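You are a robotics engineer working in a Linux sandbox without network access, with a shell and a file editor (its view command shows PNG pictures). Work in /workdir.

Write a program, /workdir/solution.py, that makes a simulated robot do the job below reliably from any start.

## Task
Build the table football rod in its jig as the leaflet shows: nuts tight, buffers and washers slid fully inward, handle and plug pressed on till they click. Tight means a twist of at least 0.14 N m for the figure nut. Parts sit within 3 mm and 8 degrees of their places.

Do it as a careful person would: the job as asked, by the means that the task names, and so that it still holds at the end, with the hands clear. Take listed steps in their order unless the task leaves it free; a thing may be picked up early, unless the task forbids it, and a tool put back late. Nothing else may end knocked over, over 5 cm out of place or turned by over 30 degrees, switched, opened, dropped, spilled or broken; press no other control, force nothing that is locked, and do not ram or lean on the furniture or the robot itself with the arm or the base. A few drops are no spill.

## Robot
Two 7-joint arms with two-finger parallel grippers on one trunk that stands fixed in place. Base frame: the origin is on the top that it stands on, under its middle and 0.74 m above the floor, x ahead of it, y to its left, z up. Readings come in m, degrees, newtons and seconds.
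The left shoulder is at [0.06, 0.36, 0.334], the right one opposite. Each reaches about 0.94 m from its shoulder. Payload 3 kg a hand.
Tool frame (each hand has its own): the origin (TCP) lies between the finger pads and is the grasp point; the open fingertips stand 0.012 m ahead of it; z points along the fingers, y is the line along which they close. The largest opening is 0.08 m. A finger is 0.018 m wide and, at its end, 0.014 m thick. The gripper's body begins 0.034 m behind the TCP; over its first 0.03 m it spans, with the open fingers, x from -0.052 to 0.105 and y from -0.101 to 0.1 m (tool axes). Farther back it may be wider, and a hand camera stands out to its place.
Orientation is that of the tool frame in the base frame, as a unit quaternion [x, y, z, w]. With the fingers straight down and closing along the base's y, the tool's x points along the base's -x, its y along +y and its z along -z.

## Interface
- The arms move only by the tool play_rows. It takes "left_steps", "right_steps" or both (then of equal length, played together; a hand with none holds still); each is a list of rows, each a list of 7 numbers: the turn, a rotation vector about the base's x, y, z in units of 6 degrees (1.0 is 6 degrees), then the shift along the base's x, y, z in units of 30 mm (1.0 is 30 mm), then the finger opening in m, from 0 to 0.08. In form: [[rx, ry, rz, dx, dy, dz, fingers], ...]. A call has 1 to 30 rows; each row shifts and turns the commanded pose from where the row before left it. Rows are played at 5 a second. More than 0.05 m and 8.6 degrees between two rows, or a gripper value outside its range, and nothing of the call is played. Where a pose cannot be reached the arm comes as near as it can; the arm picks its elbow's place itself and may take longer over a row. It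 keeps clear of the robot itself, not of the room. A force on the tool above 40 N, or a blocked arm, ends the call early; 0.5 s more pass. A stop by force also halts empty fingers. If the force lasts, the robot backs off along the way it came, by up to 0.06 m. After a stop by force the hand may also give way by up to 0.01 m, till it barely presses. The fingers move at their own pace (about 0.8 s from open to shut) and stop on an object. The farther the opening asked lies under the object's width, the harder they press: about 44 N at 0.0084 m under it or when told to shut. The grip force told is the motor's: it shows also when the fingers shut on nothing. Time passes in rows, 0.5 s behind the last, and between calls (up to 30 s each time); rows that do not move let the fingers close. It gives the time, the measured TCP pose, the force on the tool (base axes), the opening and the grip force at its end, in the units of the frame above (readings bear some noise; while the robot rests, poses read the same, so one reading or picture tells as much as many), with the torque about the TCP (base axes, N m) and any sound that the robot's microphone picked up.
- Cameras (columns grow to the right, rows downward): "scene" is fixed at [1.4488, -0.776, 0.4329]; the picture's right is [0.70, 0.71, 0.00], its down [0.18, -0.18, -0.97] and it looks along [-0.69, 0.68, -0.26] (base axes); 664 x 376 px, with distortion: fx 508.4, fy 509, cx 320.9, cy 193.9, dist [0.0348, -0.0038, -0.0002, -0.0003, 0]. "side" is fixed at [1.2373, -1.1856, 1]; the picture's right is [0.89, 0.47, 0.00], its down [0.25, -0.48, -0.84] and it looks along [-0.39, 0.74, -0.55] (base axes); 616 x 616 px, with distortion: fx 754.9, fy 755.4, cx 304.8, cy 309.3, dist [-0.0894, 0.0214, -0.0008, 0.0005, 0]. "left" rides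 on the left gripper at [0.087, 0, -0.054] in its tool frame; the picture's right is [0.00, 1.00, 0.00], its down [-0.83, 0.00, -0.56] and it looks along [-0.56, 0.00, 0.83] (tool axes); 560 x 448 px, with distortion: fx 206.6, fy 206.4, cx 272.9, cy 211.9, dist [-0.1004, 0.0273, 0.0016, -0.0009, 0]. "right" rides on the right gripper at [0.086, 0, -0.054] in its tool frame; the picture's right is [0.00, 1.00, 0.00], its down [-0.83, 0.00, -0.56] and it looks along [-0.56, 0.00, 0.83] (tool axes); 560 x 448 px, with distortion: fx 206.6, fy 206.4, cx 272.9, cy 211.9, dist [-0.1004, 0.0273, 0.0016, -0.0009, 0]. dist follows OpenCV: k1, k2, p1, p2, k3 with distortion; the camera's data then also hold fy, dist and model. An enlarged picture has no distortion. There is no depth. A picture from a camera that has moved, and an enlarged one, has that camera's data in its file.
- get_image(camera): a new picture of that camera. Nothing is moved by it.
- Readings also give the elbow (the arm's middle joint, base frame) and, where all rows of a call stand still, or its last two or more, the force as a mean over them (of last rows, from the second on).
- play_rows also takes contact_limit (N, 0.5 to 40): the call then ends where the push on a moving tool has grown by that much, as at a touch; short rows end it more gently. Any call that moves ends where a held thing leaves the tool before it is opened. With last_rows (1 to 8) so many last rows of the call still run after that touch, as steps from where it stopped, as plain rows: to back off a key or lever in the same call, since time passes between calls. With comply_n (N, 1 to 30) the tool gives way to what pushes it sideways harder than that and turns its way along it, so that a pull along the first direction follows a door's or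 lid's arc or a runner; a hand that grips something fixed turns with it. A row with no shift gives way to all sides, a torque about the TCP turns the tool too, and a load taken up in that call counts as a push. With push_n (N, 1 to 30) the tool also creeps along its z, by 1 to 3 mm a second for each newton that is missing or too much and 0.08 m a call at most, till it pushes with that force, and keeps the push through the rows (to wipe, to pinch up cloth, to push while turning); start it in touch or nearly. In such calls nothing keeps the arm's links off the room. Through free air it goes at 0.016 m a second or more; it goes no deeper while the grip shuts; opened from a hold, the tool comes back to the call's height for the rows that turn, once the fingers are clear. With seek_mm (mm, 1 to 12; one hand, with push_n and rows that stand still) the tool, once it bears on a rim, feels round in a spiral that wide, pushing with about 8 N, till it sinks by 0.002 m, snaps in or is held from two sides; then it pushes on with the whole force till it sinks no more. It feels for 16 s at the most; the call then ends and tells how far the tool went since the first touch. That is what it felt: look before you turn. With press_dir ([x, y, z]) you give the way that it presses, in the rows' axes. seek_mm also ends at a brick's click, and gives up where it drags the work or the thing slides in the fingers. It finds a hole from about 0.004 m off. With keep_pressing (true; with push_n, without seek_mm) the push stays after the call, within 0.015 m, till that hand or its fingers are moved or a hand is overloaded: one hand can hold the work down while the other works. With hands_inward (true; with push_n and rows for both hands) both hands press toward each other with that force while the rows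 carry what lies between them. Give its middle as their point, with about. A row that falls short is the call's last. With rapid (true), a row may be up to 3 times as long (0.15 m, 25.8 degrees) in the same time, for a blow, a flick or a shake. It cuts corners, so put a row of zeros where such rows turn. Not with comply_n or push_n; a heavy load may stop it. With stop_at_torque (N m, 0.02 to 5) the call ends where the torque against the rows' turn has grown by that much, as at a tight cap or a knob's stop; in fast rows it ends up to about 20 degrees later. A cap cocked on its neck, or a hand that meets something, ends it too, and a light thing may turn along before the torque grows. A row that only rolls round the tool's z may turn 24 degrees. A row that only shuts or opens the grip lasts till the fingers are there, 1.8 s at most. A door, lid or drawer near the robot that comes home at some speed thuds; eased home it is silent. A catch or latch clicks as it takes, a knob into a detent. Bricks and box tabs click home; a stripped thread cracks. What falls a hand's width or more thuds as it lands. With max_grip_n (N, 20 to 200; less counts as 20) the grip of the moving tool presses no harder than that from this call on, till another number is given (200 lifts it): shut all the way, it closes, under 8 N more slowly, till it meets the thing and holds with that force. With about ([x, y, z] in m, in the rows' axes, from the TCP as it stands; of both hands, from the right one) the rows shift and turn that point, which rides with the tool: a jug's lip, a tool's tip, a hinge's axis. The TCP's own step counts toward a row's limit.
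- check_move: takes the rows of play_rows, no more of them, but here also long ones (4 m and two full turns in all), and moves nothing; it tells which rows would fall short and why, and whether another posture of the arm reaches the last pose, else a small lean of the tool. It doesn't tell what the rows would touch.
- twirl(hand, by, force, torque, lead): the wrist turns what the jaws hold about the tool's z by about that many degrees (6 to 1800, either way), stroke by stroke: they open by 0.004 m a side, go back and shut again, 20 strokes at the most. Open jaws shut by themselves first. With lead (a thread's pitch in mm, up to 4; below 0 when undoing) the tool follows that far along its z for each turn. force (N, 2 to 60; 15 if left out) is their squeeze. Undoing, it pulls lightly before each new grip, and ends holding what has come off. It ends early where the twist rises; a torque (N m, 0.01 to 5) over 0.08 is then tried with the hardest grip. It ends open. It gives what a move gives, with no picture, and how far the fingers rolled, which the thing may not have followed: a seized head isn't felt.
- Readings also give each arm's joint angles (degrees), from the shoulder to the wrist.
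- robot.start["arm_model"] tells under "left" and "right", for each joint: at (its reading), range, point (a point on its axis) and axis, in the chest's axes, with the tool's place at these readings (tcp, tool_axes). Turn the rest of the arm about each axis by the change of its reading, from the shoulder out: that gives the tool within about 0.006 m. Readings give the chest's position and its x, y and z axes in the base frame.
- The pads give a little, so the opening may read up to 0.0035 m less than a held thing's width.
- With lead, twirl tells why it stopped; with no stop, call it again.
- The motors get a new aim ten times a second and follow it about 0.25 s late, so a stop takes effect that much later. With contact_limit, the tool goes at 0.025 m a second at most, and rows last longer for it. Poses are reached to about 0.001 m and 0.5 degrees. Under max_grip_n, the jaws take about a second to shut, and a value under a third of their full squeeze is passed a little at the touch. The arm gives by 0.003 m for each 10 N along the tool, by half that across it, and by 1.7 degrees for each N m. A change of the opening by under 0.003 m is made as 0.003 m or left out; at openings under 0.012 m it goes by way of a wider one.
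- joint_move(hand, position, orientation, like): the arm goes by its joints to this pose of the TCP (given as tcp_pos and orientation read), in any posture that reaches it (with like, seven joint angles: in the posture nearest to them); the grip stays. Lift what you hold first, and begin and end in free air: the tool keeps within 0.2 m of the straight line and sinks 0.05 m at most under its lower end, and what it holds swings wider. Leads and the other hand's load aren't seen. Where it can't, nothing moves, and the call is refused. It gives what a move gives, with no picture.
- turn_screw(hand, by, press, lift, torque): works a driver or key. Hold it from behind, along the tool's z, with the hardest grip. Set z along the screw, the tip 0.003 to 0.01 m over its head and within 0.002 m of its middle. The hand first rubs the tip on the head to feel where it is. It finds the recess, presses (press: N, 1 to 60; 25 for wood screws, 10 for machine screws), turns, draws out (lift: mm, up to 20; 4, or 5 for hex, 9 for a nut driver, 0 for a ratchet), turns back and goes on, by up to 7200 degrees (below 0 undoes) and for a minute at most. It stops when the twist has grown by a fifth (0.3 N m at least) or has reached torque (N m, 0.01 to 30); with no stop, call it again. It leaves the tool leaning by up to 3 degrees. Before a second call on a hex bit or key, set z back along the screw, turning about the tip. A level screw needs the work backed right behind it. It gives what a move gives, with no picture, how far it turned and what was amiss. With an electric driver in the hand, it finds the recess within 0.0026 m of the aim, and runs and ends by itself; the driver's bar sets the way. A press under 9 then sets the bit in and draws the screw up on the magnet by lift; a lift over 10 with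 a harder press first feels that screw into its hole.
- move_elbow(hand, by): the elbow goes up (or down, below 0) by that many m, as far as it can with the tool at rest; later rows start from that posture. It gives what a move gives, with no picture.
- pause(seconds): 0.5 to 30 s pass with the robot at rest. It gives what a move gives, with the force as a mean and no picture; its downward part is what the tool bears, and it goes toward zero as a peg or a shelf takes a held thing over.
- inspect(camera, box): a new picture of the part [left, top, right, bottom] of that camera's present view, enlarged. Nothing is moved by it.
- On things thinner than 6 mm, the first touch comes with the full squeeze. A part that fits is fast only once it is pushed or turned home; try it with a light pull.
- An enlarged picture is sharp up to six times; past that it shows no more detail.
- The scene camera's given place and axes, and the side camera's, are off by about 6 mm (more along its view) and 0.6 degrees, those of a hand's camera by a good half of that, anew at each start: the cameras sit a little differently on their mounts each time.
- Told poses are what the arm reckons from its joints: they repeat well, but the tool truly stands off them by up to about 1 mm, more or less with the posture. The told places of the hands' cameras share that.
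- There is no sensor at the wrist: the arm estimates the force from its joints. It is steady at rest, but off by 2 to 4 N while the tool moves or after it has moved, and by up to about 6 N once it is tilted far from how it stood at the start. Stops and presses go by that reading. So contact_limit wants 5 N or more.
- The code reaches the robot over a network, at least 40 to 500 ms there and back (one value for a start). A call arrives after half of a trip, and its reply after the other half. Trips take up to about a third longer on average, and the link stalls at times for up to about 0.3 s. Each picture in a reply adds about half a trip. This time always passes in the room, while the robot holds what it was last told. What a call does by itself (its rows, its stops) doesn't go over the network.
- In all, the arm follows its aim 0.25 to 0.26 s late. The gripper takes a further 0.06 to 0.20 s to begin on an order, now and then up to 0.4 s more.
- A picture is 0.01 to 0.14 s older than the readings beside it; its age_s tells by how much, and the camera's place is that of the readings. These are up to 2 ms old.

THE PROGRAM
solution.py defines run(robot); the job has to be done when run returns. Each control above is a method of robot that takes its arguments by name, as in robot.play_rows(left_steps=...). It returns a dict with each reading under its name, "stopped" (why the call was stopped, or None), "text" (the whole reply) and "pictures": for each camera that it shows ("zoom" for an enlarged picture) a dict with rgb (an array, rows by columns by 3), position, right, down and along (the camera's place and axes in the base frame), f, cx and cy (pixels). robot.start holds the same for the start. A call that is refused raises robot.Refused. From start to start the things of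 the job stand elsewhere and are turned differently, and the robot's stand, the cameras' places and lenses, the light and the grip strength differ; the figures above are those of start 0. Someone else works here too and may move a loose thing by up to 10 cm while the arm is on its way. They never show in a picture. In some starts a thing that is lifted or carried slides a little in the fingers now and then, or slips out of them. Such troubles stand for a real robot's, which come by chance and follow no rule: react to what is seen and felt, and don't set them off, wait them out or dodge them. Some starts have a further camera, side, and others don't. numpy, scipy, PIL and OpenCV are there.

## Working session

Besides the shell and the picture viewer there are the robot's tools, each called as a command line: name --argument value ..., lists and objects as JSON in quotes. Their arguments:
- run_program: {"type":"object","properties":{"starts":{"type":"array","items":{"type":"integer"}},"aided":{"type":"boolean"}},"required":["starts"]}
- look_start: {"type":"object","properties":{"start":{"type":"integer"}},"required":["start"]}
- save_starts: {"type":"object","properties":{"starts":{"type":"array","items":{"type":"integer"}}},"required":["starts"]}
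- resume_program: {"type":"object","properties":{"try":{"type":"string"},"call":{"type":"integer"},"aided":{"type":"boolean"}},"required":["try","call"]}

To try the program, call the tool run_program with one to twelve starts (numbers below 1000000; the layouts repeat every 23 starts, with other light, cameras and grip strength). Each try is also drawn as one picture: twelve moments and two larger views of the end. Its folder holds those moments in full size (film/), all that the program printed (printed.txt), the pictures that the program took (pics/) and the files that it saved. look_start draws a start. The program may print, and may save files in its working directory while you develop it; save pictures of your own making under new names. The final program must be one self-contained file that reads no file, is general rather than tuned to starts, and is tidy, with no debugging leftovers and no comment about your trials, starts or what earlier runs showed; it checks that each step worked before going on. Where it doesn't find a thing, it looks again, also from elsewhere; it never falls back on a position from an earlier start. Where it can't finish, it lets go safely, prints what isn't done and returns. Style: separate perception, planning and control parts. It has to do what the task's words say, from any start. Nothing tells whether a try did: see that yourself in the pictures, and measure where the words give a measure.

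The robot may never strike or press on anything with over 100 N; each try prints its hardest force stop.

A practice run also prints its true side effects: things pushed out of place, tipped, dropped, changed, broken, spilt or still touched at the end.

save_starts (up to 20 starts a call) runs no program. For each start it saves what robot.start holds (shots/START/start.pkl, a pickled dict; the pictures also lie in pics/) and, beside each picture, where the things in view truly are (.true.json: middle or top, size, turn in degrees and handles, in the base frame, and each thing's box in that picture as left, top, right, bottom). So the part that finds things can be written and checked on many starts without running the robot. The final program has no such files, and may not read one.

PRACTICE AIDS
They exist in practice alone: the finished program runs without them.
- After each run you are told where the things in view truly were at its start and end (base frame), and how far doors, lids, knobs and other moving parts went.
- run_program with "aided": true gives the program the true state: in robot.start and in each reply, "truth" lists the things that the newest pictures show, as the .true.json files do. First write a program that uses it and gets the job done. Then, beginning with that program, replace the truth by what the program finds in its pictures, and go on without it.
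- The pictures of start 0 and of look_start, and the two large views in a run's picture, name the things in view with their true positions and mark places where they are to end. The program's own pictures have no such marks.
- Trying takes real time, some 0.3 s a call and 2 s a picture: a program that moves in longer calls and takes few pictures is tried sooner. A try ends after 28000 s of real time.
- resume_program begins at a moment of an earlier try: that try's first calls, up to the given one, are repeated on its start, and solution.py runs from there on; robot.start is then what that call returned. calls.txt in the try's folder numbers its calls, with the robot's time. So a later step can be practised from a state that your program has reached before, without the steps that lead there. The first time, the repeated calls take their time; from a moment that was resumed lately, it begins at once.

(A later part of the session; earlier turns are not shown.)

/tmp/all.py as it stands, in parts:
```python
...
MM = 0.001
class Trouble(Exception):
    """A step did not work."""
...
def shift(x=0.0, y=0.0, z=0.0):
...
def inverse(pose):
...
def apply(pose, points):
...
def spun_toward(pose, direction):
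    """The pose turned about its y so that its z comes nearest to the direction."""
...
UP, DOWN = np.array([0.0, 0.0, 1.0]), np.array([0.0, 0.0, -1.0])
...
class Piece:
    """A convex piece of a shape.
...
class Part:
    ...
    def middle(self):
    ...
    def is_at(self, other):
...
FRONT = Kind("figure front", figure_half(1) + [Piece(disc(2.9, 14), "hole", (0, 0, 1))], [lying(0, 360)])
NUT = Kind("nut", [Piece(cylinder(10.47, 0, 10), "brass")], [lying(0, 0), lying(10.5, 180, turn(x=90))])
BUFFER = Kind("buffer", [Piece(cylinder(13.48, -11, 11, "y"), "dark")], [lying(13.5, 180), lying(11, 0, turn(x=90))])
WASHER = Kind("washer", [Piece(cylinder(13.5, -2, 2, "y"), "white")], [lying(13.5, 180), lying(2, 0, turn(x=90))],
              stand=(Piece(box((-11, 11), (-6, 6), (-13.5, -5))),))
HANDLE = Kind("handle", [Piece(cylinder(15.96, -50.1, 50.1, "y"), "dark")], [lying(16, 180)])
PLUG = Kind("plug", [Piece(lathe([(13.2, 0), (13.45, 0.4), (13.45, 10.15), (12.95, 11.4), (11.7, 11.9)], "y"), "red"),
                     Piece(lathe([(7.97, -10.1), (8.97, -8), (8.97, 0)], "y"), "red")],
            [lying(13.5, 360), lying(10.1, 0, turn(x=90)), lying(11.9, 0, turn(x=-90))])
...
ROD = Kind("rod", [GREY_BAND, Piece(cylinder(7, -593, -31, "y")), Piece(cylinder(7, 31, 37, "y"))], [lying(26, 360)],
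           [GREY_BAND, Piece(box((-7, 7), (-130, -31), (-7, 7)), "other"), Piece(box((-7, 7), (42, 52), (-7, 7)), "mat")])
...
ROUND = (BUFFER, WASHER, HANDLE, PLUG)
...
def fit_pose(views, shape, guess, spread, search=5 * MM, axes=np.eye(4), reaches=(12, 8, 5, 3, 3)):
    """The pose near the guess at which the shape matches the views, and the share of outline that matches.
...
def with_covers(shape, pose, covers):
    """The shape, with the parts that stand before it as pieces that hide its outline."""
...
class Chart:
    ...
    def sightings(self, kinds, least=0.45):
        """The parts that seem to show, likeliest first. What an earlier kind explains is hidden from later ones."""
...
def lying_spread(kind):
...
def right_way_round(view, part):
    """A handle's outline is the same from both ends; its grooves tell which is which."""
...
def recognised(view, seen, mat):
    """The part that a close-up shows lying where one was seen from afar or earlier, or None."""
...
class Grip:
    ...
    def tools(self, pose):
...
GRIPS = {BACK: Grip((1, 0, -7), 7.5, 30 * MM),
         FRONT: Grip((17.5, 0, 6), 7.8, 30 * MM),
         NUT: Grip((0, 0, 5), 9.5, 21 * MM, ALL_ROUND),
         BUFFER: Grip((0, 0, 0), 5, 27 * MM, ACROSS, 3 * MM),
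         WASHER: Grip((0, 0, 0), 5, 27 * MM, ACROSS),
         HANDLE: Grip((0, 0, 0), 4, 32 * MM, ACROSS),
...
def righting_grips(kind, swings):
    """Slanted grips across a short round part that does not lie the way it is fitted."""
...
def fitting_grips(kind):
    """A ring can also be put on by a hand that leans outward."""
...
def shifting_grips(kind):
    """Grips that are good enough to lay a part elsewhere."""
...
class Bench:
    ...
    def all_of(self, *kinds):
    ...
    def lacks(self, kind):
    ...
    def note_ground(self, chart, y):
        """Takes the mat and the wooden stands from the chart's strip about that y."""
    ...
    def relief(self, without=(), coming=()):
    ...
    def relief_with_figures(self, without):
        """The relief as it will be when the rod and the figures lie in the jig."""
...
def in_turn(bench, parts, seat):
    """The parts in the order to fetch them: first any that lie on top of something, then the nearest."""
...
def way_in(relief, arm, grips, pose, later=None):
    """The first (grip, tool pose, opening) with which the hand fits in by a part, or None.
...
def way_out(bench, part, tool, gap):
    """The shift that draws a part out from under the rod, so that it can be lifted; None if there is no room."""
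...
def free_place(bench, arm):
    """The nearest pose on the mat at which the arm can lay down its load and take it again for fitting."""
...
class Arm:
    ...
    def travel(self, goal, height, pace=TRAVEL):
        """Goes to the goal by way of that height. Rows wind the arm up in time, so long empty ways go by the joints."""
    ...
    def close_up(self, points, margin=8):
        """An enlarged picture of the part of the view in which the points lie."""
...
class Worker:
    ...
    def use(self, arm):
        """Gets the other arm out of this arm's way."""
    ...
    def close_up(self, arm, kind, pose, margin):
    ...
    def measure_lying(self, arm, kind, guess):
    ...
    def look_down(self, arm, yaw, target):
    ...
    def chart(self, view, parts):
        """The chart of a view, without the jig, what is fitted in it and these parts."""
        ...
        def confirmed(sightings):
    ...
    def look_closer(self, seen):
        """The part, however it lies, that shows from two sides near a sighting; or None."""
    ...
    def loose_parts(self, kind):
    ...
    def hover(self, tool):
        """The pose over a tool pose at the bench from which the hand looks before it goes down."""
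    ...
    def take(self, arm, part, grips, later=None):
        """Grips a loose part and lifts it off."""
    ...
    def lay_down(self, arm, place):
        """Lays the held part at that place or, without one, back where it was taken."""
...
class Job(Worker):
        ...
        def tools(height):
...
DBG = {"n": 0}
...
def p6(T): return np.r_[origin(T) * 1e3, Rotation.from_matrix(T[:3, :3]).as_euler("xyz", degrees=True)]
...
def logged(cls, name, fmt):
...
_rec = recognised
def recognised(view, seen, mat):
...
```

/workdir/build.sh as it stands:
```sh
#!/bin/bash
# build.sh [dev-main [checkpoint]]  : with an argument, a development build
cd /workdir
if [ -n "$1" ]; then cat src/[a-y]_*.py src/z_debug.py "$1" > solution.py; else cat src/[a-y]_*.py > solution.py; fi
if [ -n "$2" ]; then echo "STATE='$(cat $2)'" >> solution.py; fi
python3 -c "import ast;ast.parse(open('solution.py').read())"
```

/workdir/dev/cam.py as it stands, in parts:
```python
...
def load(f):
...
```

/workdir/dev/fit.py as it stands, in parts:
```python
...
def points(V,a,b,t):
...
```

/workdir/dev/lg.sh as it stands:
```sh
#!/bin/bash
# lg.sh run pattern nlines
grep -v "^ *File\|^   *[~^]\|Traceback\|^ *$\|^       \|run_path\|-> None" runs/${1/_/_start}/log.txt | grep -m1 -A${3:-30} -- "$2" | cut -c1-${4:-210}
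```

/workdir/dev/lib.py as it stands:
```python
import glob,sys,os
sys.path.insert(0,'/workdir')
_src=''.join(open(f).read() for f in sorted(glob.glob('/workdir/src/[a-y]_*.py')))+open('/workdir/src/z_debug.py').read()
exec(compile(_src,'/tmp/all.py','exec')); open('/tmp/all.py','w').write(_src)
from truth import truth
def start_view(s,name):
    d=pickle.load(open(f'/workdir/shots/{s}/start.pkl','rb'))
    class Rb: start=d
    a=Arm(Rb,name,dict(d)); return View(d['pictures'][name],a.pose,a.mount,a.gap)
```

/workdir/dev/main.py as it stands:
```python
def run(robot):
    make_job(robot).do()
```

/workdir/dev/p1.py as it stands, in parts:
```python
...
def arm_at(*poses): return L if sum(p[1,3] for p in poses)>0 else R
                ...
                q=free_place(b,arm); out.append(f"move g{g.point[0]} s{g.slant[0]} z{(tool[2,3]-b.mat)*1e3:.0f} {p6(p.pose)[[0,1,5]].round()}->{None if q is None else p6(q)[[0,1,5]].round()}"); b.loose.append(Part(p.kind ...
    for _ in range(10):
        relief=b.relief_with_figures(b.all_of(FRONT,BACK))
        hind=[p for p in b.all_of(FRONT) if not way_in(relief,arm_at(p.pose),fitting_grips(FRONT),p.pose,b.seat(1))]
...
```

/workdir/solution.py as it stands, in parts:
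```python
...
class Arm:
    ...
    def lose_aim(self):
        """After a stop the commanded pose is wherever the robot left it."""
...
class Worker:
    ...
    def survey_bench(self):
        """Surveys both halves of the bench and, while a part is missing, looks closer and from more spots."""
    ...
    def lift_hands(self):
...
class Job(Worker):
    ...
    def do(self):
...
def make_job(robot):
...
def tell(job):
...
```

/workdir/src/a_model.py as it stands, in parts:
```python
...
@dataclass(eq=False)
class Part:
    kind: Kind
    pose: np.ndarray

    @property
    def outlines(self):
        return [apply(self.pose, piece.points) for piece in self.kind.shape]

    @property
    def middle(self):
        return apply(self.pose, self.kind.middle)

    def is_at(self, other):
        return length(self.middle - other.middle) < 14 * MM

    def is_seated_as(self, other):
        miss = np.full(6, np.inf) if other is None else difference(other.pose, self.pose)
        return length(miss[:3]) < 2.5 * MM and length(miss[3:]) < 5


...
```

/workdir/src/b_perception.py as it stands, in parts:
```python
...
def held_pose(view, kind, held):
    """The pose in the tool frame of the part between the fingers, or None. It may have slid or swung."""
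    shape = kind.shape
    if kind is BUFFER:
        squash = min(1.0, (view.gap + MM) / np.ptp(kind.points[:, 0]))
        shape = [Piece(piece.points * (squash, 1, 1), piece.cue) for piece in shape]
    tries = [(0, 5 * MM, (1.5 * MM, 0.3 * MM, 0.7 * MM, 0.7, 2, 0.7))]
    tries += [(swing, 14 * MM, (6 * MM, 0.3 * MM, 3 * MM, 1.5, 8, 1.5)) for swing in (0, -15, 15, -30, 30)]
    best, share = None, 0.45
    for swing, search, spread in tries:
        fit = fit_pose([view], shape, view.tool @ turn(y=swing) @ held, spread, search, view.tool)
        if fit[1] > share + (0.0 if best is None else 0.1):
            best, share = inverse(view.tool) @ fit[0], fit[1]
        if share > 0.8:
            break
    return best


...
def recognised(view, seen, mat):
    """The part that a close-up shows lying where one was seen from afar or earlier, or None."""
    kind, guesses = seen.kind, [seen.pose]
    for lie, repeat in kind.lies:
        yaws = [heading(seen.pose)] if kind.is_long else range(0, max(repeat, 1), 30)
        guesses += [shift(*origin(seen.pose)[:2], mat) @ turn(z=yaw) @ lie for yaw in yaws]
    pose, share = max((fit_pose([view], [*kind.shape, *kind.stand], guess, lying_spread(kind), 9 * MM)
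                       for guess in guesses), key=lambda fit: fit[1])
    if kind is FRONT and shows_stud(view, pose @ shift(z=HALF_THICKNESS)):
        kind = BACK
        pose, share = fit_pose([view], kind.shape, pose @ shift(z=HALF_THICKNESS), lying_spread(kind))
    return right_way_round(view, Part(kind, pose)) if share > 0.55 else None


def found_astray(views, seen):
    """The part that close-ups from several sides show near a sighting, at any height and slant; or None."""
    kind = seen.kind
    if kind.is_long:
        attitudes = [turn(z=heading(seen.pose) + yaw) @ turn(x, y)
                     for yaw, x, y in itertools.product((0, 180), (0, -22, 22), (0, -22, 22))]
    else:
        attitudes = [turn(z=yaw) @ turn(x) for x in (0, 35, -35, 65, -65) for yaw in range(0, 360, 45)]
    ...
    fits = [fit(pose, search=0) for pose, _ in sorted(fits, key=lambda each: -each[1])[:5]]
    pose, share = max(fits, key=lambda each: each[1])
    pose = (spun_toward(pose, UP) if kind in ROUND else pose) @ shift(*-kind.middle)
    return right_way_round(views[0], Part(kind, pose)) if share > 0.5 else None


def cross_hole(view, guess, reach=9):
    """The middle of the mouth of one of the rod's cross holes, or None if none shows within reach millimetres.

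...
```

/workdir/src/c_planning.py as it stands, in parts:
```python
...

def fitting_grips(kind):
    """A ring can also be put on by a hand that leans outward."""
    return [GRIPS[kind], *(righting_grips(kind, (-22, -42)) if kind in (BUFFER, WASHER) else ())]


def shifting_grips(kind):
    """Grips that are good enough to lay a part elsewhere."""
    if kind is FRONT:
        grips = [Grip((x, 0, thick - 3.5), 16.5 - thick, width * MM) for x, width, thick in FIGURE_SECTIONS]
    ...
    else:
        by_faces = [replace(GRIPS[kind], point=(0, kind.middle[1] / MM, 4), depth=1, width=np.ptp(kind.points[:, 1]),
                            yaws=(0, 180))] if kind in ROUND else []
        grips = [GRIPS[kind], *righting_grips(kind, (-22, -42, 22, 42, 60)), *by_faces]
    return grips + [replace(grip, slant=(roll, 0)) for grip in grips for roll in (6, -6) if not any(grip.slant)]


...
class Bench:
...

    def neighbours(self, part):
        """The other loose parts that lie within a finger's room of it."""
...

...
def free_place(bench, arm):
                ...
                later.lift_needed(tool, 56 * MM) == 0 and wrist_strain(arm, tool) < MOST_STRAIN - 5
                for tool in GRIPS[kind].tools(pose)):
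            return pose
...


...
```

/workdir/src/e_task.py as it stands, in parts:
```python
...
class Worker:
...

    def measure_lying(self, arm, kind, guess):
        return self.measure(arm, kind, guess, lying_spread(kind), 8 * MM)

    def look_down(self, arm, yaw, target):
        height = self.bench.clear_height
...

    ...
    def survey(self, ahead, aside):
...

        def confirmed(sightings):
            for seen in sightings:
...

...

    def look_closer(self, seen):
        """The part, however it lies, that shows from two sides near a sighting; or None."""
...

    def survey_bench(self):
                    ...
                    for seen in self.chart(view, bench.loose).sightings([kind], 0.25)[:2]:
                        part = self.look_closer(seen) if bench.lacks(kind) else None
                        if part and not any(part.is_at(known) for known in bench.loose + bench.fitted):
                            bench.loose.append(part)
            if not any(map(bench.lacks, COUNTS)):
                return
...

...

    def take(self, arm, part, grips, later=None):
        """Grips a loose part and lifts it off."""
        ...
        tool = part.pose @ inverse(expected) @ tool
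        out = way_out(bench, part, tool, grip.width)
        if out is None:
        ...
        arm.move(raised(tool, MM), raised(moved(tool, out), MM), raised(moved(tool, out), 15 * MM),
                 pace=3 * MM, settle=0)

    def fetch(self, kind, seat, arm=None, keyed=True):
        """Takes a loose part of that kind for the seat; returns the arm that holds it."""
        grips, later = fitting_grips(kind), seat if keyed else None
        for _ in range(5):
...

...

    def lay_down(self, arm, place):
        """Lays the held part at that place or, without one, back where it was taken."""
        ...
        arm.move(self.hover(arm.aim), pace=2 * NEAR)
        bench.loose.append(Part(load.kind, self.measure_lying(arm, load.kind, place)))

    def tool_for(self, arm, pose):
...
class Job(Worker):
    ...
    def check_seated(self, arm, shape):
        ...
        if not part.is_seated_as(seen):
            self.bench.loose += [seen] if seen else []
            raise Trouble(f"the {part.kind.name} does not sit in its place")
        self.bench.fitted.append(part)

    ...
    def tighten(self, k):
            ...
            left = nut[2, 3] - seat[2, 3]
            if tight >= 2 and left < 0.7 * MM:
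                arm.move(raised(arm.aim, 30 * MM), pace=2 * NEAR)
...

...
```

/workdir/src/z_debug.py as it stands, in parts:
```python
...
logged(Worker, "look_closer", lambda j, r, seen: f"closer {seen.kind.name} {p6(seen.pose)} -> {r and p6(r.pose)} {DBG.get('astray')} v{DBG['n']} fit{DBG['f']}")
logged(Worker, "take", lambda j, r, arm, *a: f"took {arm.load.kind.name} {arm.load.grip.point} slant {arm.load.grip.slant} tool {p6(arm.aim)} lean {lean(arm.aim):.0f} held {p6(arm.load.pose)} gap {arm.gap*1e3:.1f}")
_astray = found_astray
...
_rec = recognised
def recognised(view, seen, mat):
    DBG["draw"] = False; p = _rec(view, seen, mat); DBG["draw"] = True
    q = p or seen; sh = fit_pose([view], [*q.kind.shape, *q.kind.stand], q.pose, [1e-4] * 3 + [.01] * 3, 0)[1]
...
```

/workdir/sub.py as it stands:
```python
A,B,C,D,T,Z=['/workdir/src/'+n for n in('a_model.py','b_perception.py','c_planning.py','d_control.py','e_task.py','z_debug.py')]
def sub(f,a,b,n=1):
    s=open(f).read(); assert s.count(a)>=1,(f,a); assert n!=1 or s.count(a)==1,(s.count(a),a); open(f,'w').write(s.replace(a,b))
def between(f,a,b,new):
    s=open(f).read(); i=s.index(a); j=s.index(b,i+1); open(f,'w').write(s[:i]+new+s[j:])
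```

View /workdir/m.png

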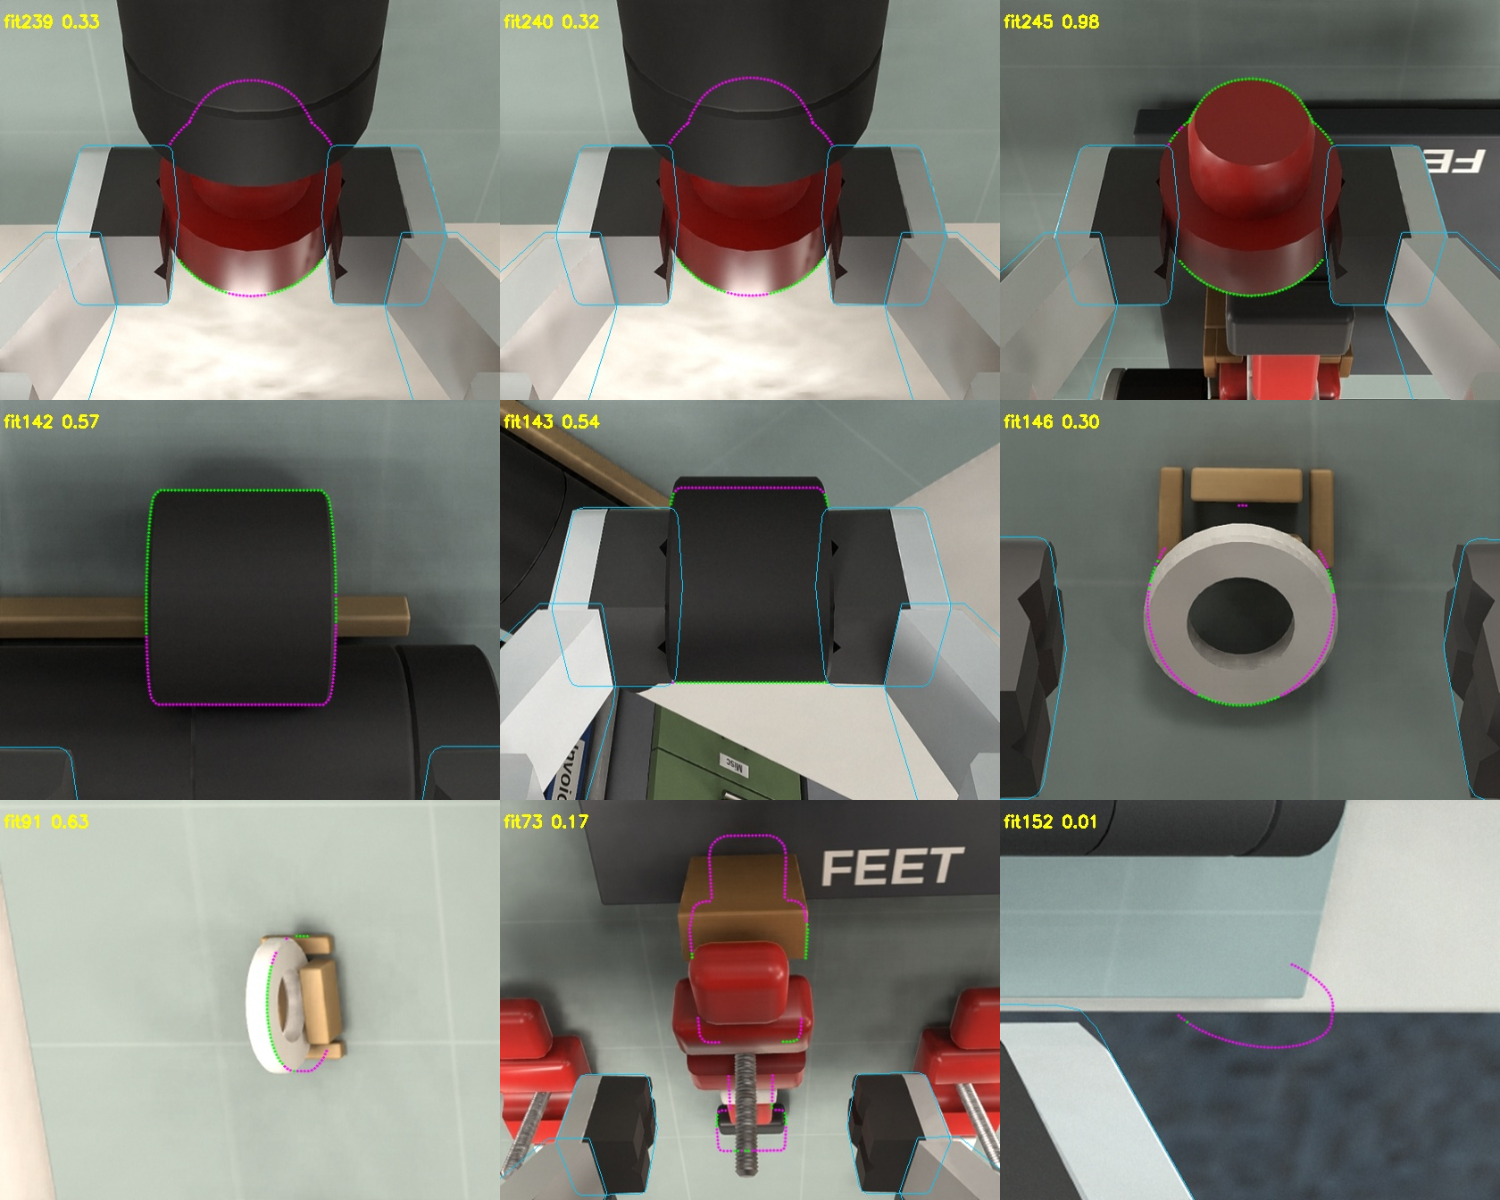

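```bash
cd /workdir && cat > /tmp/e2.py <<'EOF'
from sub import *
sub(A, '''class Part:
    kind: Kind
    pose: np.ndarray
''', '''class Part:
    """A part in its pose; it is studied once that has been seen from two sides."""
    kind: Kind
    pose: np.ndarray
    studied: bool = False
''')
sub(B, '''        squash = min(1.0, (view.gap + MM) / np.ptp(kind.points[:, 0]))
        shape = [Piece(piece.points * (squash, 1, 1), piece.cue) for piece in shape]
''', '''        closing = held[1, :3]
        squash = max(0.0, 1 - (view.gap + MM) / np.ptp(kind.points @ closing))
        shape = [Piece(kind.points - squash * np.outer(kind.points @ closing, closing), "dark")]
''')
sub(B, "def recognised(view, seen, mat):", "def recognised(view, seen, mat, least):")
sub(B, "Part(kind, pose)) if share > 0.55 else None", "Part(kind, pose)) if share > least else None")
sub(B, '''    pose, share = max(fits, key=lambda each: each[1])
    pose = (spun_toward(pose, UP) if kind in ROUND else pose) @ shift(*-kind.middle)
    return right_way_round(views[0], Part(kind, pose)) if share > 0.5 else None
''', '''    pose, share = max(fits, key=lambda each: each[1])
    pose = (spun_toward(pose, UP) if kind in ROUND else pose) @ shift(*-kind.middle)
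    as_seen, share_as_seen = fit_pose(views, [*kind.shape, *kind.stand], seen.pose, lying_spread(kind))
    if share_as_seen > share - 0.1:
        pose, share = as_seen, share_as_seen
    return right_way_round(views[0], Part(kind, pose, studied=True)) if share > 0.5 else None
''')
between(C, "def fitting_grips(", "def shifting_grips(", '''def fitting_grips(kind):
    """The camera stays on the outer side of the handle and the plug. A ring also goes on with the hand leaning out."""
    if kind in (HANDLE, PLUG):
        return [replace(GRIPS[kind], yaws=(-90,))]
    return [GRIPS[kind], *(righting_grips(kind, (-22, -42)) if kind in (BUFFER, WASHER) else ())]


''')
sub(C, '''        by_faces = [replace(GRIPS[kind], point=(0, kind.middle[1] / MM, 4), depth=1, width=np.ptp(kind.points[:, 1]),
                            yaws=(0, 180))] if kind in ROUND else []
        grips = [GRIPS[kind], *righting_grips(kind, (-22, -42, 22, 42, 60)), *by_faces]
''', '''        grips = [GRIPS[kind], *righting_grips(kind, (-22, -42, 22, 42, 60))]
    if kind in (BUFFER, WASHER, PLUG):
        by_faces = replace(GRIPS[kind], depth=1, width=np.ptp(kind.points[:, 1]), yaws=(0, 180))
        grips += [replace(by_faces, point=(x, kind.middle[1] / MM, 4)) for x in (0, 7, -7, 12, -12)]
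        grips += [replace(GRIPS[kind], point=(0, GRIPS[kind].point[1] + y, 0)) for y in (6, -6)]
''')
sub(C, "for tool in GRIPS[kind].tools(pose)):", "for tool in fitting_grips(kind)[0].tools(pose)):")
between(T, "    def measure_lying(", "    def look_down(", '''    def confirm(self, arm, part):
        """Renews a loose part's pose from over it, and in doubt from two sides; returns whether it lies as expected."""
        bench, kind, expected = self.bench, part.kind, part.pose
        shape = with_covers([*kind.shape, *kind.stand], expected, bench.neighbours(part) + bench.rods)
        view = self.close_up(arm, kind, expected, 8 * MM)
        part.pose, share = fit_pose([view], shape, expected, lying_spread(kind), 8 * MM)
        if share > (0.45 if part.studied else 0.75):
            return np.abs(apply(part.pose, kind.points) - apply(expected, kind.points)).max() < 3 * MM
        bench.loose.remove(part)
        seen = self.look_closer(Part(kind, expected))
        if seen is None:
            raise Trouble(f"the {kind.name} is not where it was expected")
        bench.loose.append(seen)
        return False

''')
between(T, "        def confirmed(sightings):", "    def look_closer(", '''        def shown(parts, least):
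            for seen in parts:
                if abs(seen.pose[1, 3] - y) < 0.26:
                    part = recognised(self.close_up(arm, seen.kind, seen.pose, 14 * MM), seen, bench.mat, least)
                    if part:
                        yield part

        bench.loose = [part for part in bench.loose if abs(part.pose[1, 3] - y) >= 0.26] + [*shown(bench.loose, 0.7)]
        if bench.lacks(ROD):
            bench.loose += itertools.islice(shown(self.chart(view, []).sightings([ROD]), 0.55), 1)
        bench.note_ground(self.chart(view, bench.all_of(ROD)), y)
        for part in shown(self.chart(view, bench.loose).sightings([FRONT, HANDLE, PLUG, NUT, BUFFER, WASHER]), 0.55):
            bench.add_loose(part)
        return view

''')
sub(T, '''                        part = self.look_closer(seen) if bench.lacks(kind) else None
                        if part and not any(part.is_at(known) for known in bench.loose + bench.fitted):
                            bench.loose.append(part)
''', '''                        if bench.lacks(kind):
                            bench.add_loose(self.look_closer(seen))
''')
sub(T, "            self.bench.loose += [seen] if seen else []\n", "            self.bench.add_loose(seen)\n")
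sub(C, '''    def neighbours(self''', '''    def add_loose(self, part):
        """Notes a part that has been found, if there is one and it is not known already."""
        if part and not any(part.is_at(known) for known in self.loose + self.fitted):
            self.loose.append(part)

    def neighbours(self''')
between(T, "    def take(self", "        out = way_out(", '''    def take(self, arm, part, grip, tool, opening):
        """Grips a loose part and lifts it off; returns False instead where it lies otherwise than was planned for."""
        bench, kind, expected = self.bench, part.kind, part.pose
        arm.opening = opening
        self.use(arm).travel(self.hover(tool), bench.clear_height)
        if not self.confirm(arm, part):
            return False
        tool = part.pose @ inverse(expected) @ tool
''')
sub(T, '''                 pace=3 * MM, settle=0)

    def fetch(''', '''                 pace=3 * MM, settle=0)
        return True

    def fetch(''')
between(T, "        grips, later = fitting_grips(kind), seat if keyed", "    def lay_down(", '''        bench, grips, later = self.bench, fitting_grips(kind), seat if keyed else None
        for _ in range(10):
            parts = in_turn(bench, self.loose_parts(kind), seat)[:1 if arm else None]
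            for part in parts:
                hand = arm or self.arm_at(part.pose, seat)
                way = way_in(bench.relief([part]), hand, grips, part.pose, later)
                if way:
                    break
            if way and self.take(hand, part, *way):
                return hand
            if not way and not self.set_aside(parts + bench.neighbours(parts[0])):
                break
        raise Trouble(f"no {kind.name} can be gripped")

    def set_aside(self, parts):
        """Sets out to lay one of the parts where the hand can take it for fitting; returns whether there is a way."""
        for part in parts:
            arm = self.arm_at(part.pose)
            way = way_in(self.bench.relief([part]), arm, shifting_grips(part.kind), part.pose)
            if way:
                if self.take(arm, part, *way):
                    self.lay_down(arm, free_place(self.bench, arm))
                return True
        return False

''')
sub(T, '''        bench.loose.append(Part(load.kind, self.measure_lying(arm, load.kind, place)))
''', '''        bench.loose.append(Part(load.kind, place))
        self.confirm(arm, bench.loose[-1])
''')
sub(T, "        for _ in range(10):\n            relief = bench.relief_with_figures(", "        for _ in range(15):\n            relief = bench.relief_with_figures(")
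sub(T, "if tight >= 2 and left < 0.7 * MM:", "if tight >= 2 and left < (0.3 + 0.35 * tight) * MM:")
sub(Z, '''logged(Worker, "take", lambda j, r, arm, *a: f"took''', '''logged(Worker, "confirm", lambda j, r, arm, part: f"confirm {part.kind.name} {p6(part.pose)} {r} share {min(DBG['share']):.2f} fit{DBG['f']}")
logged(Worker, "take", lambda j, r, arm, *a: "not taken" if not r else f"took''')
sub(Z, '''def recognised(view, seen, mat):
    DBG["draw"] = False; p = _rec(view, seen, mat)''', '''def recognised(view, seen, mat, least):
    DBG["draw"] = False; p = _rec(view, seen, mat, least)''')
EOF
python3 /tmp/e2.py && ./build.sh dev/main.py && cat dev/p1.py && for r in 114 115 116 119 121; do ls runs/041_start$r | grep ck_ | sort -t_ -k2 -n | tail -1; grep -n "DROP" runs/041_start$r/log.txt | head -1; done; head -5 runs/041_start115/calls.txt
```

```text
from lib import *
import time
st=pickle.loads(zlib.decompress(base64.b64decode(open('/workdir/runs/016_start2/ck_survey.txt').read())))
LAY=pickle.load(open('/workdir/dev/lay.pkl','rb'))
class FA:
    def __init__(s,side): s.side=side; s.load=None; s.shoulder=np.array([.06,.36*side,.334])
    bearing=Arm.bearing; wrist_turn=Arm.wrist_turn
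    yaw=Arm.yaw
L,R=FA(1),FA(-1)
def arm_at(*poses): return L if sum(p[1,3] for p in poses)>0 else R
ims=[]
C=np.array([apply(T,(.0175,0,0)) for l in LAY.values() for T in l]); print(C.min(0),C.max(0))
def gap(a,b):
    A=Chart.drawn(a);Bm=Chart.drawn(b); return cv2.distanceTransform(1-A,cv2.DIST_L2,5)[Bm>0].min()*2
fixed=[o for n,p in st['loose'] if n not in('figure front','rod') for o in Part(KINDS[n],p).outlines]+Part(PLATE,st['jig']).outlines
rest=[box((343,379),(270,290),(9,40))]
print('min gaps',[min(gap(Part(FRONT,T).outlines,o) for l in LAY.values() for T in l) for o in (fixed,rest)],min(gap(Part(FRONT,l[i]).outlines,Part(FRONT,l[i-1]).outlines) for l in LAY.values() for i in range(3)))
rng=np.random.default_rng(0); N=int(sys.argv[1]) if len(sys.argv)>1 else 0
for s in range(23,23+N):
    l=[]
    while len(l)<3:
        T=shift(rng.uniform(C[:,0].min()-.005,C[:,0].max()+.005),rng.uniform(C[:,1].min()-.005,C[:,1].max()+.005),.009)@turn(z=rng.uniform(0,360))@shift(-.0175); o=Part(FRONT,T).outlines
        if np.vstack(o)[:,0].max()<.70 and gap(o,fixed)>14 and gap(o,rest)>1 and all(gap(o,Part(FRONT,U).outlines)>20 for U in l): l.append(T)
    LAY[s]=l
for s in LAY:
    b=Bench(st['jig']); b.on_mat,b.wood=st['on_mat'],st['wood']
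    b.loose=[Part(KINDS[n],p) for n,p in st['loose'] if n not in('figure front',)]+[Part(FRONT,T) for T in LAY[s]]
    backs=b.all_of(BACK)
    for k in (0,1): b.loose.remove(backs[k]); b.fitted.append(Part(BACK,b.seat(k)))
    b.rests|=grown(Chart.drawn(b.all_of(ROD)[0].outlines),12)>0
    out=[];t0=time.time()
    def aside(parts):
        for p in parts:
            arm=arm_at(p.pose); w=way_in(b.relief([p]),arm,shifting_grips(p.kind),p.pose)
            if w:
                g,tool,_o=w; o=way_out(b,p,tool,g.width)
                if o is None: out.append('CAUGHT'); continue
                out.extend([f'out{(o[:2]*1e3).round()}'] if o.any() else []); b.loose.remove(p); arm.load=Load(p.kind,inverse(tool)@p.pose,g,p.pose)
                q=free_place(b,arm); out.append(f"move g{g.point[0]} s{g.slant[0]} z{(tool[2,3]-b.mat)*1e3:.0f} {p6(p.pose)[[0,1,5]].round()}->{None if q is None else p6(q)[[0,1,5]].round()}"); b.loose.append(Part(p.kind,q if q is not None else p.pose)); return True
    for _ in range(10):
        relief=b.relief_with_figures(b.all_of(FRONT,BACK))
        hind=[p for p in b.all_of(FRONT) if not way_in(relief,arm_at(p.pose),fitting_grips(FRONT),p.pose,b.seat(1))]
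        if not aside(hind): break
    out.append('|')
    b.loose=[p for p in b.loose if p.kind not in(ROD,BACK)]; b.fitted+=[Part(BACK,b.seat(2)),Part(ROD,b.seat(1)@BAND_FROM_MIDDLE_HOLE)]
    def fetch(k):
        for _ in range(5):
            parts=sorted(b.all_of(FRONT),key=lambda p:length(origin(p.pose)-origin(b.seat(k))))
            for p in parts:
                a=arm_at(p.pose,b.seat(k)); w=way_in(b.relief([p]),a,fitting_grips(FRONT),p.pose,b.seat(k))
                if w: o=way_out(b,p,w[1],.03); out.extend(['CAUGHT2'] if o is None else [f'out{(o[:2]*1e3).round()}'] if o.any() else []); b.loose.remove(p); b.fitted.append(Part(FRONT,b.seat(k))); out.append(f"{'RL'[a.side>0]}{(w[1][2,3]-b.mat)*1e3:.0f}"); return
            if not aside(parts) and not aside(b.neighbours(parts[0])): break
        out.append(f'NOFIT{k}')
    for k in range(3): fetch(k)
    print(s,f"{time.time()-t0:.1f}s",'; '.join(out))
ck_763.txt
44:figure back 2: DROP
ck_68.txt
8:figure back 1: DROP
ck_462.txt
71:figure front 3: DROP
ck_322.txt
77:figure front 1: DROP
ck_465.txt
211:left washer: DROP
1 2.2 s play_rows
2 4.3 s play_rows
3 4.5 s get_image
4 8.7 s play_rows
5 8.8 s inspect
```

```bash
cd /workdir && cat > dev/after.py <<'EOF'
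def run(robot):
    job = make_job(robot)
    job.left.readings.update({k: v for k, v in robot.start.items() if k != "pictures"})
    for arm in job.arms: arm.lose_aim(); arm.load = None; arm.opening = min(arm.gap, .08)
    for p in job.bench.loose + job.bench.fitted + job.bench.nests: vars(p).setdefault("studied", False)
    if "UPTO" in globals(): DBG["to"] = UPTO
    job.lift_hands(); job.survey_bench(); tell(job)
    job.do()
EOF
cat > dev/rs.sh <<'EOF'
#!/bin/bash
# rs.sh main run ck [upto]
cd /workdir; ./build.sh dev/$1.py runs/${2/_/_start}/ck_$3.txt; [ -n "$4" ] && echo "UPTO='$4'" >> solution.py; tail -1 runs/${2/_/_start}/calls.txt
EOF
chmod +x dev/rs.sh; dev/rs.sh after 041_115 68 "figure back 2"
```

```text
256 302.0 s play_rows
```

resume_program --try "041_start115" --call 256 --aided true

```text
start 115: the program ran to its end; ended at 405 s after 72 calls; force stops 0; side effects: none; picture: runs/042_start115/film.png
truly, at the start (base frame, m): figure back middle [0.62, -0.225, 0.028], turned 90.0 degrees; figure front middle [0.644, 0.301, 0.016], turned -94.0 degrees; figure back middle [0.62, -0.155, 0.028], turned 90.0 degrees; figure front middle [0.609, 0.199, 0.016], turned -155.0 degrees; figure back middle [0.62, -0.085, 0.028], turned 90.0 degrees; figure front middle [0.434, 0.351, 0.016], turned -113.0 degrees; football rod middle [0.361, 0.065, 0.035], turned 180.0 degrees; rod buffer middle [0.651, -0.315, 0.022], turned 180.0 degrees; rod washer middle [0.578, -0.315, 0.022], turned 0.0 degrees; rod buffer middle [0.581, 0.445, 0.022], turned 180.0 degrees; rod washer middle [0.578, 0.375, 0.022], turned 0.0 degrees; figure nut middle [0.66, 0.01, 0.014], turned 90.0 degrees; figure nut middle [0.66, 0.06, 0.014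], turned 90.0 degrees; figure nut middle [0.66, 0.11, 0.014], turned 90.0 degrees; rod handle middle [0.651, 0.43, 0.025], turned 180.0 degrees; handle plug middle [0.596, 0.081, 0.022], turned -124.0 degrees
truly, at the end (base frame, m): figure back middle [0.62, -0.225, 0.028], turned 90.0 degrees; figure front middle [0.644, 0.301, 0.016], turned -94.0 degrees; figure back middle [0.472, -0.155, 0.06], turned 90.0 degrees; figure front middle [0.609, 0.199, 0.016], turned -155.0 degrees; figure back middle [0.473, -0.005, 0.06], turned 90.0 degrees; figure front middle [0.434, 0.351, 0.016], turned -113.0 degrees; football rod middle [0.361, 0.065, 0.035], turned 180.0 degrees; rod buffer middle [0.651, -0.315, 0.022], turned 180.0 degrees; rod washer middle [0.578, -0.315, 0.022], turned 0.0 degrees; rod buffer middle [0.581, 0.445, 0.022], turned 180.0 degrees; rod washer middle [0.578, 0.375, 0.022], turned 0.0 degrees; figure nut middle [0.66, 0.01, 0.014], turned 90.0 degrees; figure nut middle [0.66, 0.06, 0.014], turned 90.0 degrees; figure nut middle [0.66, 0.11, 0.014], turned 90.0 degrees; rod handle middle [0.651, 0.43, 0.025], turned 180.0 degrees; handle plug middle [0.596, 0.081, 0.022], turned -125.0 degrees
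The rod is built.
```

```bash
cd /workdir && dev/lg.sh 042_115 "jig" 14;  dev/rs.sh after 041_121 465 "sliding the left washer in"
```

```text
jig [456.07  -5.07  41.3    0.     0.    -0.02]
  rod 361.2,344.4,0;  front 450.2,344.6,157;  front 661.4,300.5,176;  front 617.3,183.4,115; handle 651.3,430.7,-0; plug 595.8,80.7,0; nut 660.1,110.6,-1; buffer 581.6,445.8,-0; washer 578.9,375.6,-0; e back 60
== figure back 1 (call 96 t 322.8 v60 fit40)
   closer figure back [ 566.19 -154.41   23.3     0.      0.01   -0.78] -> [ 569.52 -154.95   26.26   -0.15    7.2    -0.04] share 0.88 1.7s v63 fit42
   confirm figure back [ 558.64 -154.46   23.29   -0.      0.03   -0.99] False share 0.88 fit42
   not taken
   confirm figure back [ 569.76 -155.19   26.27   -0.15    7.2    -0.08] True share 0.78 fit43
   feel right at [ 570.7 -155.4   26.8] short [ 0.11  0.21 -0.16] F [ 1.4 -1.9  2.3] 
   took figure back (1, 0, -7) slant (0, 0) tool [ 570.81 -155.17   41.64 -179.85   -7.19  179.92] lean 7 held [   1.     0.     0.5 -180.     0.  -180. ] gap 29.3
   measure nest [ 455.91 -154.87   41.21    0.      0.     -0.02] d [-0.1   0.2  -0.09  0.    0.    0.  ] share 0.94 fit44
   load [ 454.12 -154.6    67.97   -0.05   -0.07   -0.04] held [  1.48   0.1    0.53 179.95   0.07 179.81] gap 29.3 F [ 1.  -1.4  2. ] share 0.99 fit45
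   feel right at [ 456.5 -154.9   56.1] short [-0.11 -0.07 -0.86] F [ 1.7 -0.6  2.3] 
   load [ 454.97 -154.78   55.67   -0.11   -0.03   -0.04] held [  1.53   0.11   0.43 179.89   0.03 179.81] gap 29.3 F [ 1.7 -0.6  2.3] share 0.88 fit46
   measure figure back [ 454.62 -154.76   55.29   -0.17    0.24   -0.06] d [-0.29  0.11  0.08 -0.17  0.24 -0.04] share 0.94 fit47
== figure back 2 (call 119 t 367.8 v68 fit47)
620 1509.1 s play_rows
```

resume_program --try "041_start121" --call 620 --aided true

```text
start 121: the program ran to its end; ended at 1821 s after 160 calls; force stops 0; side effects: none; picture: runs/043_start121/film.png
truly, at the start (base frame, m): figure back middle [0.62, -0.225, 0.028], turned 90.0 degrees; figure front middle [0.62, 0.165, 0.016], turned 90.0 degrees; figure back middle [0.62, -0.155, 0.028], turned 90.0 degrees; figure front middle [0.619, 0.298, 0.016], turned 37.0 degrees; figure back middle [0.62, -0.085, 0.028], turned 90.0 degrees; figure front middle [0.47, 0.262, 0.016], turned 154.0 degrees; football rod middle [0.361, 0.065, 0.035], turned 180.0 degrees; rod buffer middle [0.651, -0.315, 0.022], turned 180.0 degrees; rod washer middle [0.578, -0.315, 0.022], turned 0.0 degrees; rod buffer middle [0.581, 0.445, 0.022], turned 180.0 degrees; rod washer middle [0.578, 0.375, 0.022], turned 0.0 degrees; figure nut middle [0.66, 0.01, 0.014], turned 90.0 degrees; figure nut middle [0.66, 0.06, 0.014], turned 90.0 degrees; figure nut middle [0.66, 0.11, 0.014], turned 90.0 degrees; rod handle middle [0.651, 0.43, 0.025], turned 180.0 degrees; handle plug middle [0.596, 0.081, 0.022], turned -124.0 degrees
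truly, at the end (base frame, m): figure back middle [0.472, 0.145, 0.06], turned 90.0 degrees; figure front middle [0.473, -0.155, 0.062], turned 90.0 degrees; figure back middle [0.473, -0.155, 0.06], turned 90.0 degrees; figure front middle [0.471, 0.144, 0.062], turned 90.0 degrees; figure back middle [0.472, -0.005, 0.06], turned 91.0 degrees; figure front middle [0.472, -0.005, 0.062], turned 91.0 degrees; football rod middle [0.455, 0.05, 0.055], turned -180.0 degrees; rod buffer middle [0.456, -0.185, 0.054], turned -180.0 degrees; rod washer middle [0.456, -0.198, 0.054], turned 0.0 degrees; rod buffer middle [0.454, 0.175, 0.054], turned -180.0 degrees; rod washer middle [0.454, 0.188, 0.054], turned 0.0 degrees; figure nut middle [0.455, -0.155, 0.074], turned 131.0 degrees; figure nut middle [0.455, -0.005, 0.074], turned 63.0 degrees; figure nut middle [0.454, 0.145, 0.074], turned 19.0 degrees; rod handle middle [0.65, 0.43, 0.025], turned 180.0 degrees; handle plug middle [0.595, 0.081, 0.022], turned -153.0 degrees
left washer: the washer does not show in the fingers as it should
left washer: the washer does not show in the fingers as it should
The rod is built.
```

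```bash
cd /workdir && dev/lg.sh 043_121 "jig" 40
```

```text
jig [455.97  -5.32  40.91   0.     0.     0.09]
  handle 651.0,429.8,-0; plug 595.3,79.8,-1; washer 580.8,363.3,0 t90
== left washer (call 478 t 1526.2 v156 fit140)
   measure figure [453.73 143.86  54.71   0.24  -0.05  -0.01] d [-1.   -0.82 -0.2   0.24 -0.05 -0.1 ] share 0.89 fit141
   measure rod [453.54 328.15  54.81  -0.01  -0.     0.13] d [-0.89  0.48 -0.1  -0.01 -0.    0.04] share 1.00 fit142
   rod end [453.51 363.86  54.83   0.03   0.     0.06]
   closer washer [580.81 363.27  10.91  90.    -0.     0.16] -> [579.45 361.17  17.11  61.86   0.   179.8 ] share 0.78 1.8s v163 fit144
   confirm washer [579.46 362.11  10.91  90.    -0.     2.07] False share 0.78 fit144
   not taken
   confirm washer [579.48 361.24  17.1   61.85  -0.   179.92] True share 1.00 fit145
   feel left at [579.7 362.7  23.7] short [-0.22 -0.27 -0.22] F [0.8 0.4 1.8] 
   took washer (0, 0, 0) slant (0, 42) tool [579.43 362.45  38.46 180.    19.85  89.92] lean 20 held [   1.05    0.      6.4  -138.     -0.    -90.  ] gap 25.5
   load [576.37 336.03  59.01  11.7    0.22 179.82] held [   1.2    -0.13    6.44 -138.56   -0.26  -89.7 ] gap 25.5 F [-0.4  0.6  3.9] share 0.82 fit146
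   feel left at [575.8 332.1  27.6] short [ 0.36 -0.36 -0.21] F [ 0.2 -0.7  3.8] 
   closer washer [576.   336.    22.41   0.     0.   180.  ] -> [575.7  349.36  11.48  89.62   0.   -32.35] share 1.00 1.9s v168 fit148
   confirm washer [576.   336.    22.41   0.     0.   180.  ] False share 1.00 fit148
   laid down at [576.   336.    22.41   0.     0.   180.  ]
   confirm washer [575.82 349.24  11.47  89.62   0.   -32.23] True share 1.00 fit149
   feel left at [576.6 346.4  24.1] short [-0.19  0.32  0.22] F [-0.8 -1.5  5.5] 
   took washer (0, 0, 0) slant (0, -42) tool [ 576.41  346.69   39.27 -179.6   -47.74  102.47] lean 48 held [  -7.77    0.05   10.56 -138.     -0.     90.  ] gap 25.8
left washer: the washer does not show in the fingers as it should
   load [575.51 336.79  58.7   11.75   0.04   0.14] held [  -7.11   -0.12   10.69 -138.25   -0.01   90.02] gap 25.8 F [-1.2  0.6  0.4] share 0.57 fit161
   feel left at [576.2 347.9  28.3] short [-0.09 -0.39 -0.19] F [ 0.4 -1.4  2.4] 
   closer washer [576.   336.    22.41   0.     0.     0.  ] -> [577.1  323.31  11.23  89.44   0.   -30.19] share 1.00 1.9s v174 fit163
   confirm washer [576.38 336.79  22.41   0.     0.     0.27] False share 1.00 fit163
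   laid down at [576.   336.    22.41   0.     0.     0.  ]
jig [455.97  -5.32  40.91   0.     0.     0.09]
  handle 650.3,429.8,-0; plug 594.7,79.9,-1; washer 577.2,323.8,-30 t89
   measure figure [453.46 143.84  54.8    0.25  -0.04   0.01] d [-1.27 -0.84 -0.11  0.25 -0.04 -0.08] share 0.86 fit168
   measure rod [453.27 327.98  54.56  -0.03  -0.     0.24] d [-1.16  0.3  -0.35 -0.03 -0.    0.15] share 0.99 fit169
   rod end [453.23 363.84  54.51  -0.07   0.     0.06]
   confirm washer [577.35 323.18  11.24  89.44  -0.   -30.16] True share 1.00 fit170
   feel left at [577.9 320.7  24.7] short [ 0.13 -0.02 -0.28] F [ 0.7 -0.1  4.4] 
   took washer (0, 0, 0) slant (0, -42) tool [ 577.99  320.69   39.39 -179.42  -47.61  104.41] lean 48 held [  -7.99    0.07   10.8  -138.      0.     90.  ] gap 25.2
left washer: the washer does not show in the fingers as it should
   load [576.29 320.19  55.96  -3.21   0.12  -0.31] held [  -6.38    0.06   13.28 -152.88   -0.04   90.01] gap 25.2 F [-0.8  0.9  0.9] share 0.61 fit182
   feel left at [575.5 332.   31.9] short [ 0.43 -0.27 -0.58] F [ 0.5 -0.6  0.9] 
   closer washer [576.   320.    22.41   0.     0.     0.  ] -> [576.5  307.79  11.54  89.58   0.   -25.73] share 1.00 1.9s v190 fit184
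   confirm washer [578.07 324.18  22.4    0.     0.    -1.63] False share 1.00 fit184
   laid down at [576.   320.    22.41   0.     0.     0.  ]
jig [455.97  -5.32  40.91   0.     0.     0.09]
```

```bash
cd /workdir && dev/lg.sh 043_121 "washer 577.2" 40 | tail -22; python3 dev/views.py 043_121 3 500 fit146 fit150 fit156 fit171 fit177 fit192
```

```text
   closer washer [576.   320.    22.41   0.     0.     0.  ] -> [576.5  307.79  11.54  89.58   0.   -25.73] share 1.00 1.9s v190 fit184
   confirm washer [578.07 324.18  22.4    0.     0.    -1.63] False share 1.00 fit184
   laid down at [576.   320.    22.41   0.     0.     0.  ]
jig [455.97  -5.32  40.91   0.     0.     0.09]
  handle 650.3,429.9,-0; plug 594.9,79.8,-1; washer 576.4,308.2,-26 t90
   measure figure [453.6  143.76  54.61   0.23  -0.05   0.04] d [-1.13 -0.92 -0.29  0.23 -0.05 -0.05] share 0.86 fit188
   measure rod [453.3  327.97  54.66  -0.02  -0.     0.21] d [-1.13  0.29 -0.25 -0.02 -0.    0.11] share 0.99 fit189
   rod end [453.25 363.76  54.67   0.01   0.     0.09]
   confirm washer [576.57 307.6   11.54  89.58   0.   -24.69] True share 1.00 fit190
   feel left at [577.3 305.3  23.8] short [ 0.18 -0.13  0.54] F [-0.4 -1.1  4.9] 
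   took washer (0, 0, 0) slant (0, -42) tool [ 577.49  305.2    39.31 -179.56  -47.7   109.98] lean 48 held [  -7.72    0.05   10.53 -138.      0.     90.  ] gap 25.8
   load [453.18 368.65  57.54   2.83  -0.11   0.19] held [ -11.9    -0.14   10.33 -135.32    0.1    89.98] gap 25.2 F [-1.5 -0.2  0.2] share 0.11 fit196
   feel left at [453.3 373.3  54.3] short [ 0.1   0.18 -0.65] F [0.3 1.  1. ] 
   load [453.2  357.51  55.37  -0.08  -0.11   0.22] held [ -11.96   -0.13   10.37 -135.26    0.12   89.97] gap 25.2 F [0.3 1.  1. ] share 0.22 fit202
   [607 play_rows t=1777.5] stopped in row 15 (left hand): touch; 
   feel left at [453.5 309.9  54.3] short [   0.16 -106.43   -0.72] F [0.2 0.  1.3] STOP
== sliding the left washer in (call 609 t 1781.5 v202 fit202)
   measure washer [453.16 297.13  54.31   0.41  -0.     1.24] d [-1.32  3.02  0.    0.41 -0.    1.15] share 1.00 fit203
   feel left at [453.6 313.   57.8] short [-0.46  0.13  0.11] F [0.3 0.3 2.3] 
   feel left at [453.4 199.   57.9] short [-0.07 -0.29  0.01] F [0.1 0.7 1.8] 
   measure washer [453.57 187.8   54.27   0.06  -0.     0.21] d [-1.09  0.13 -0.04  0.06 -0.    0.11] share 1.00 fit204
The rod is built.
```

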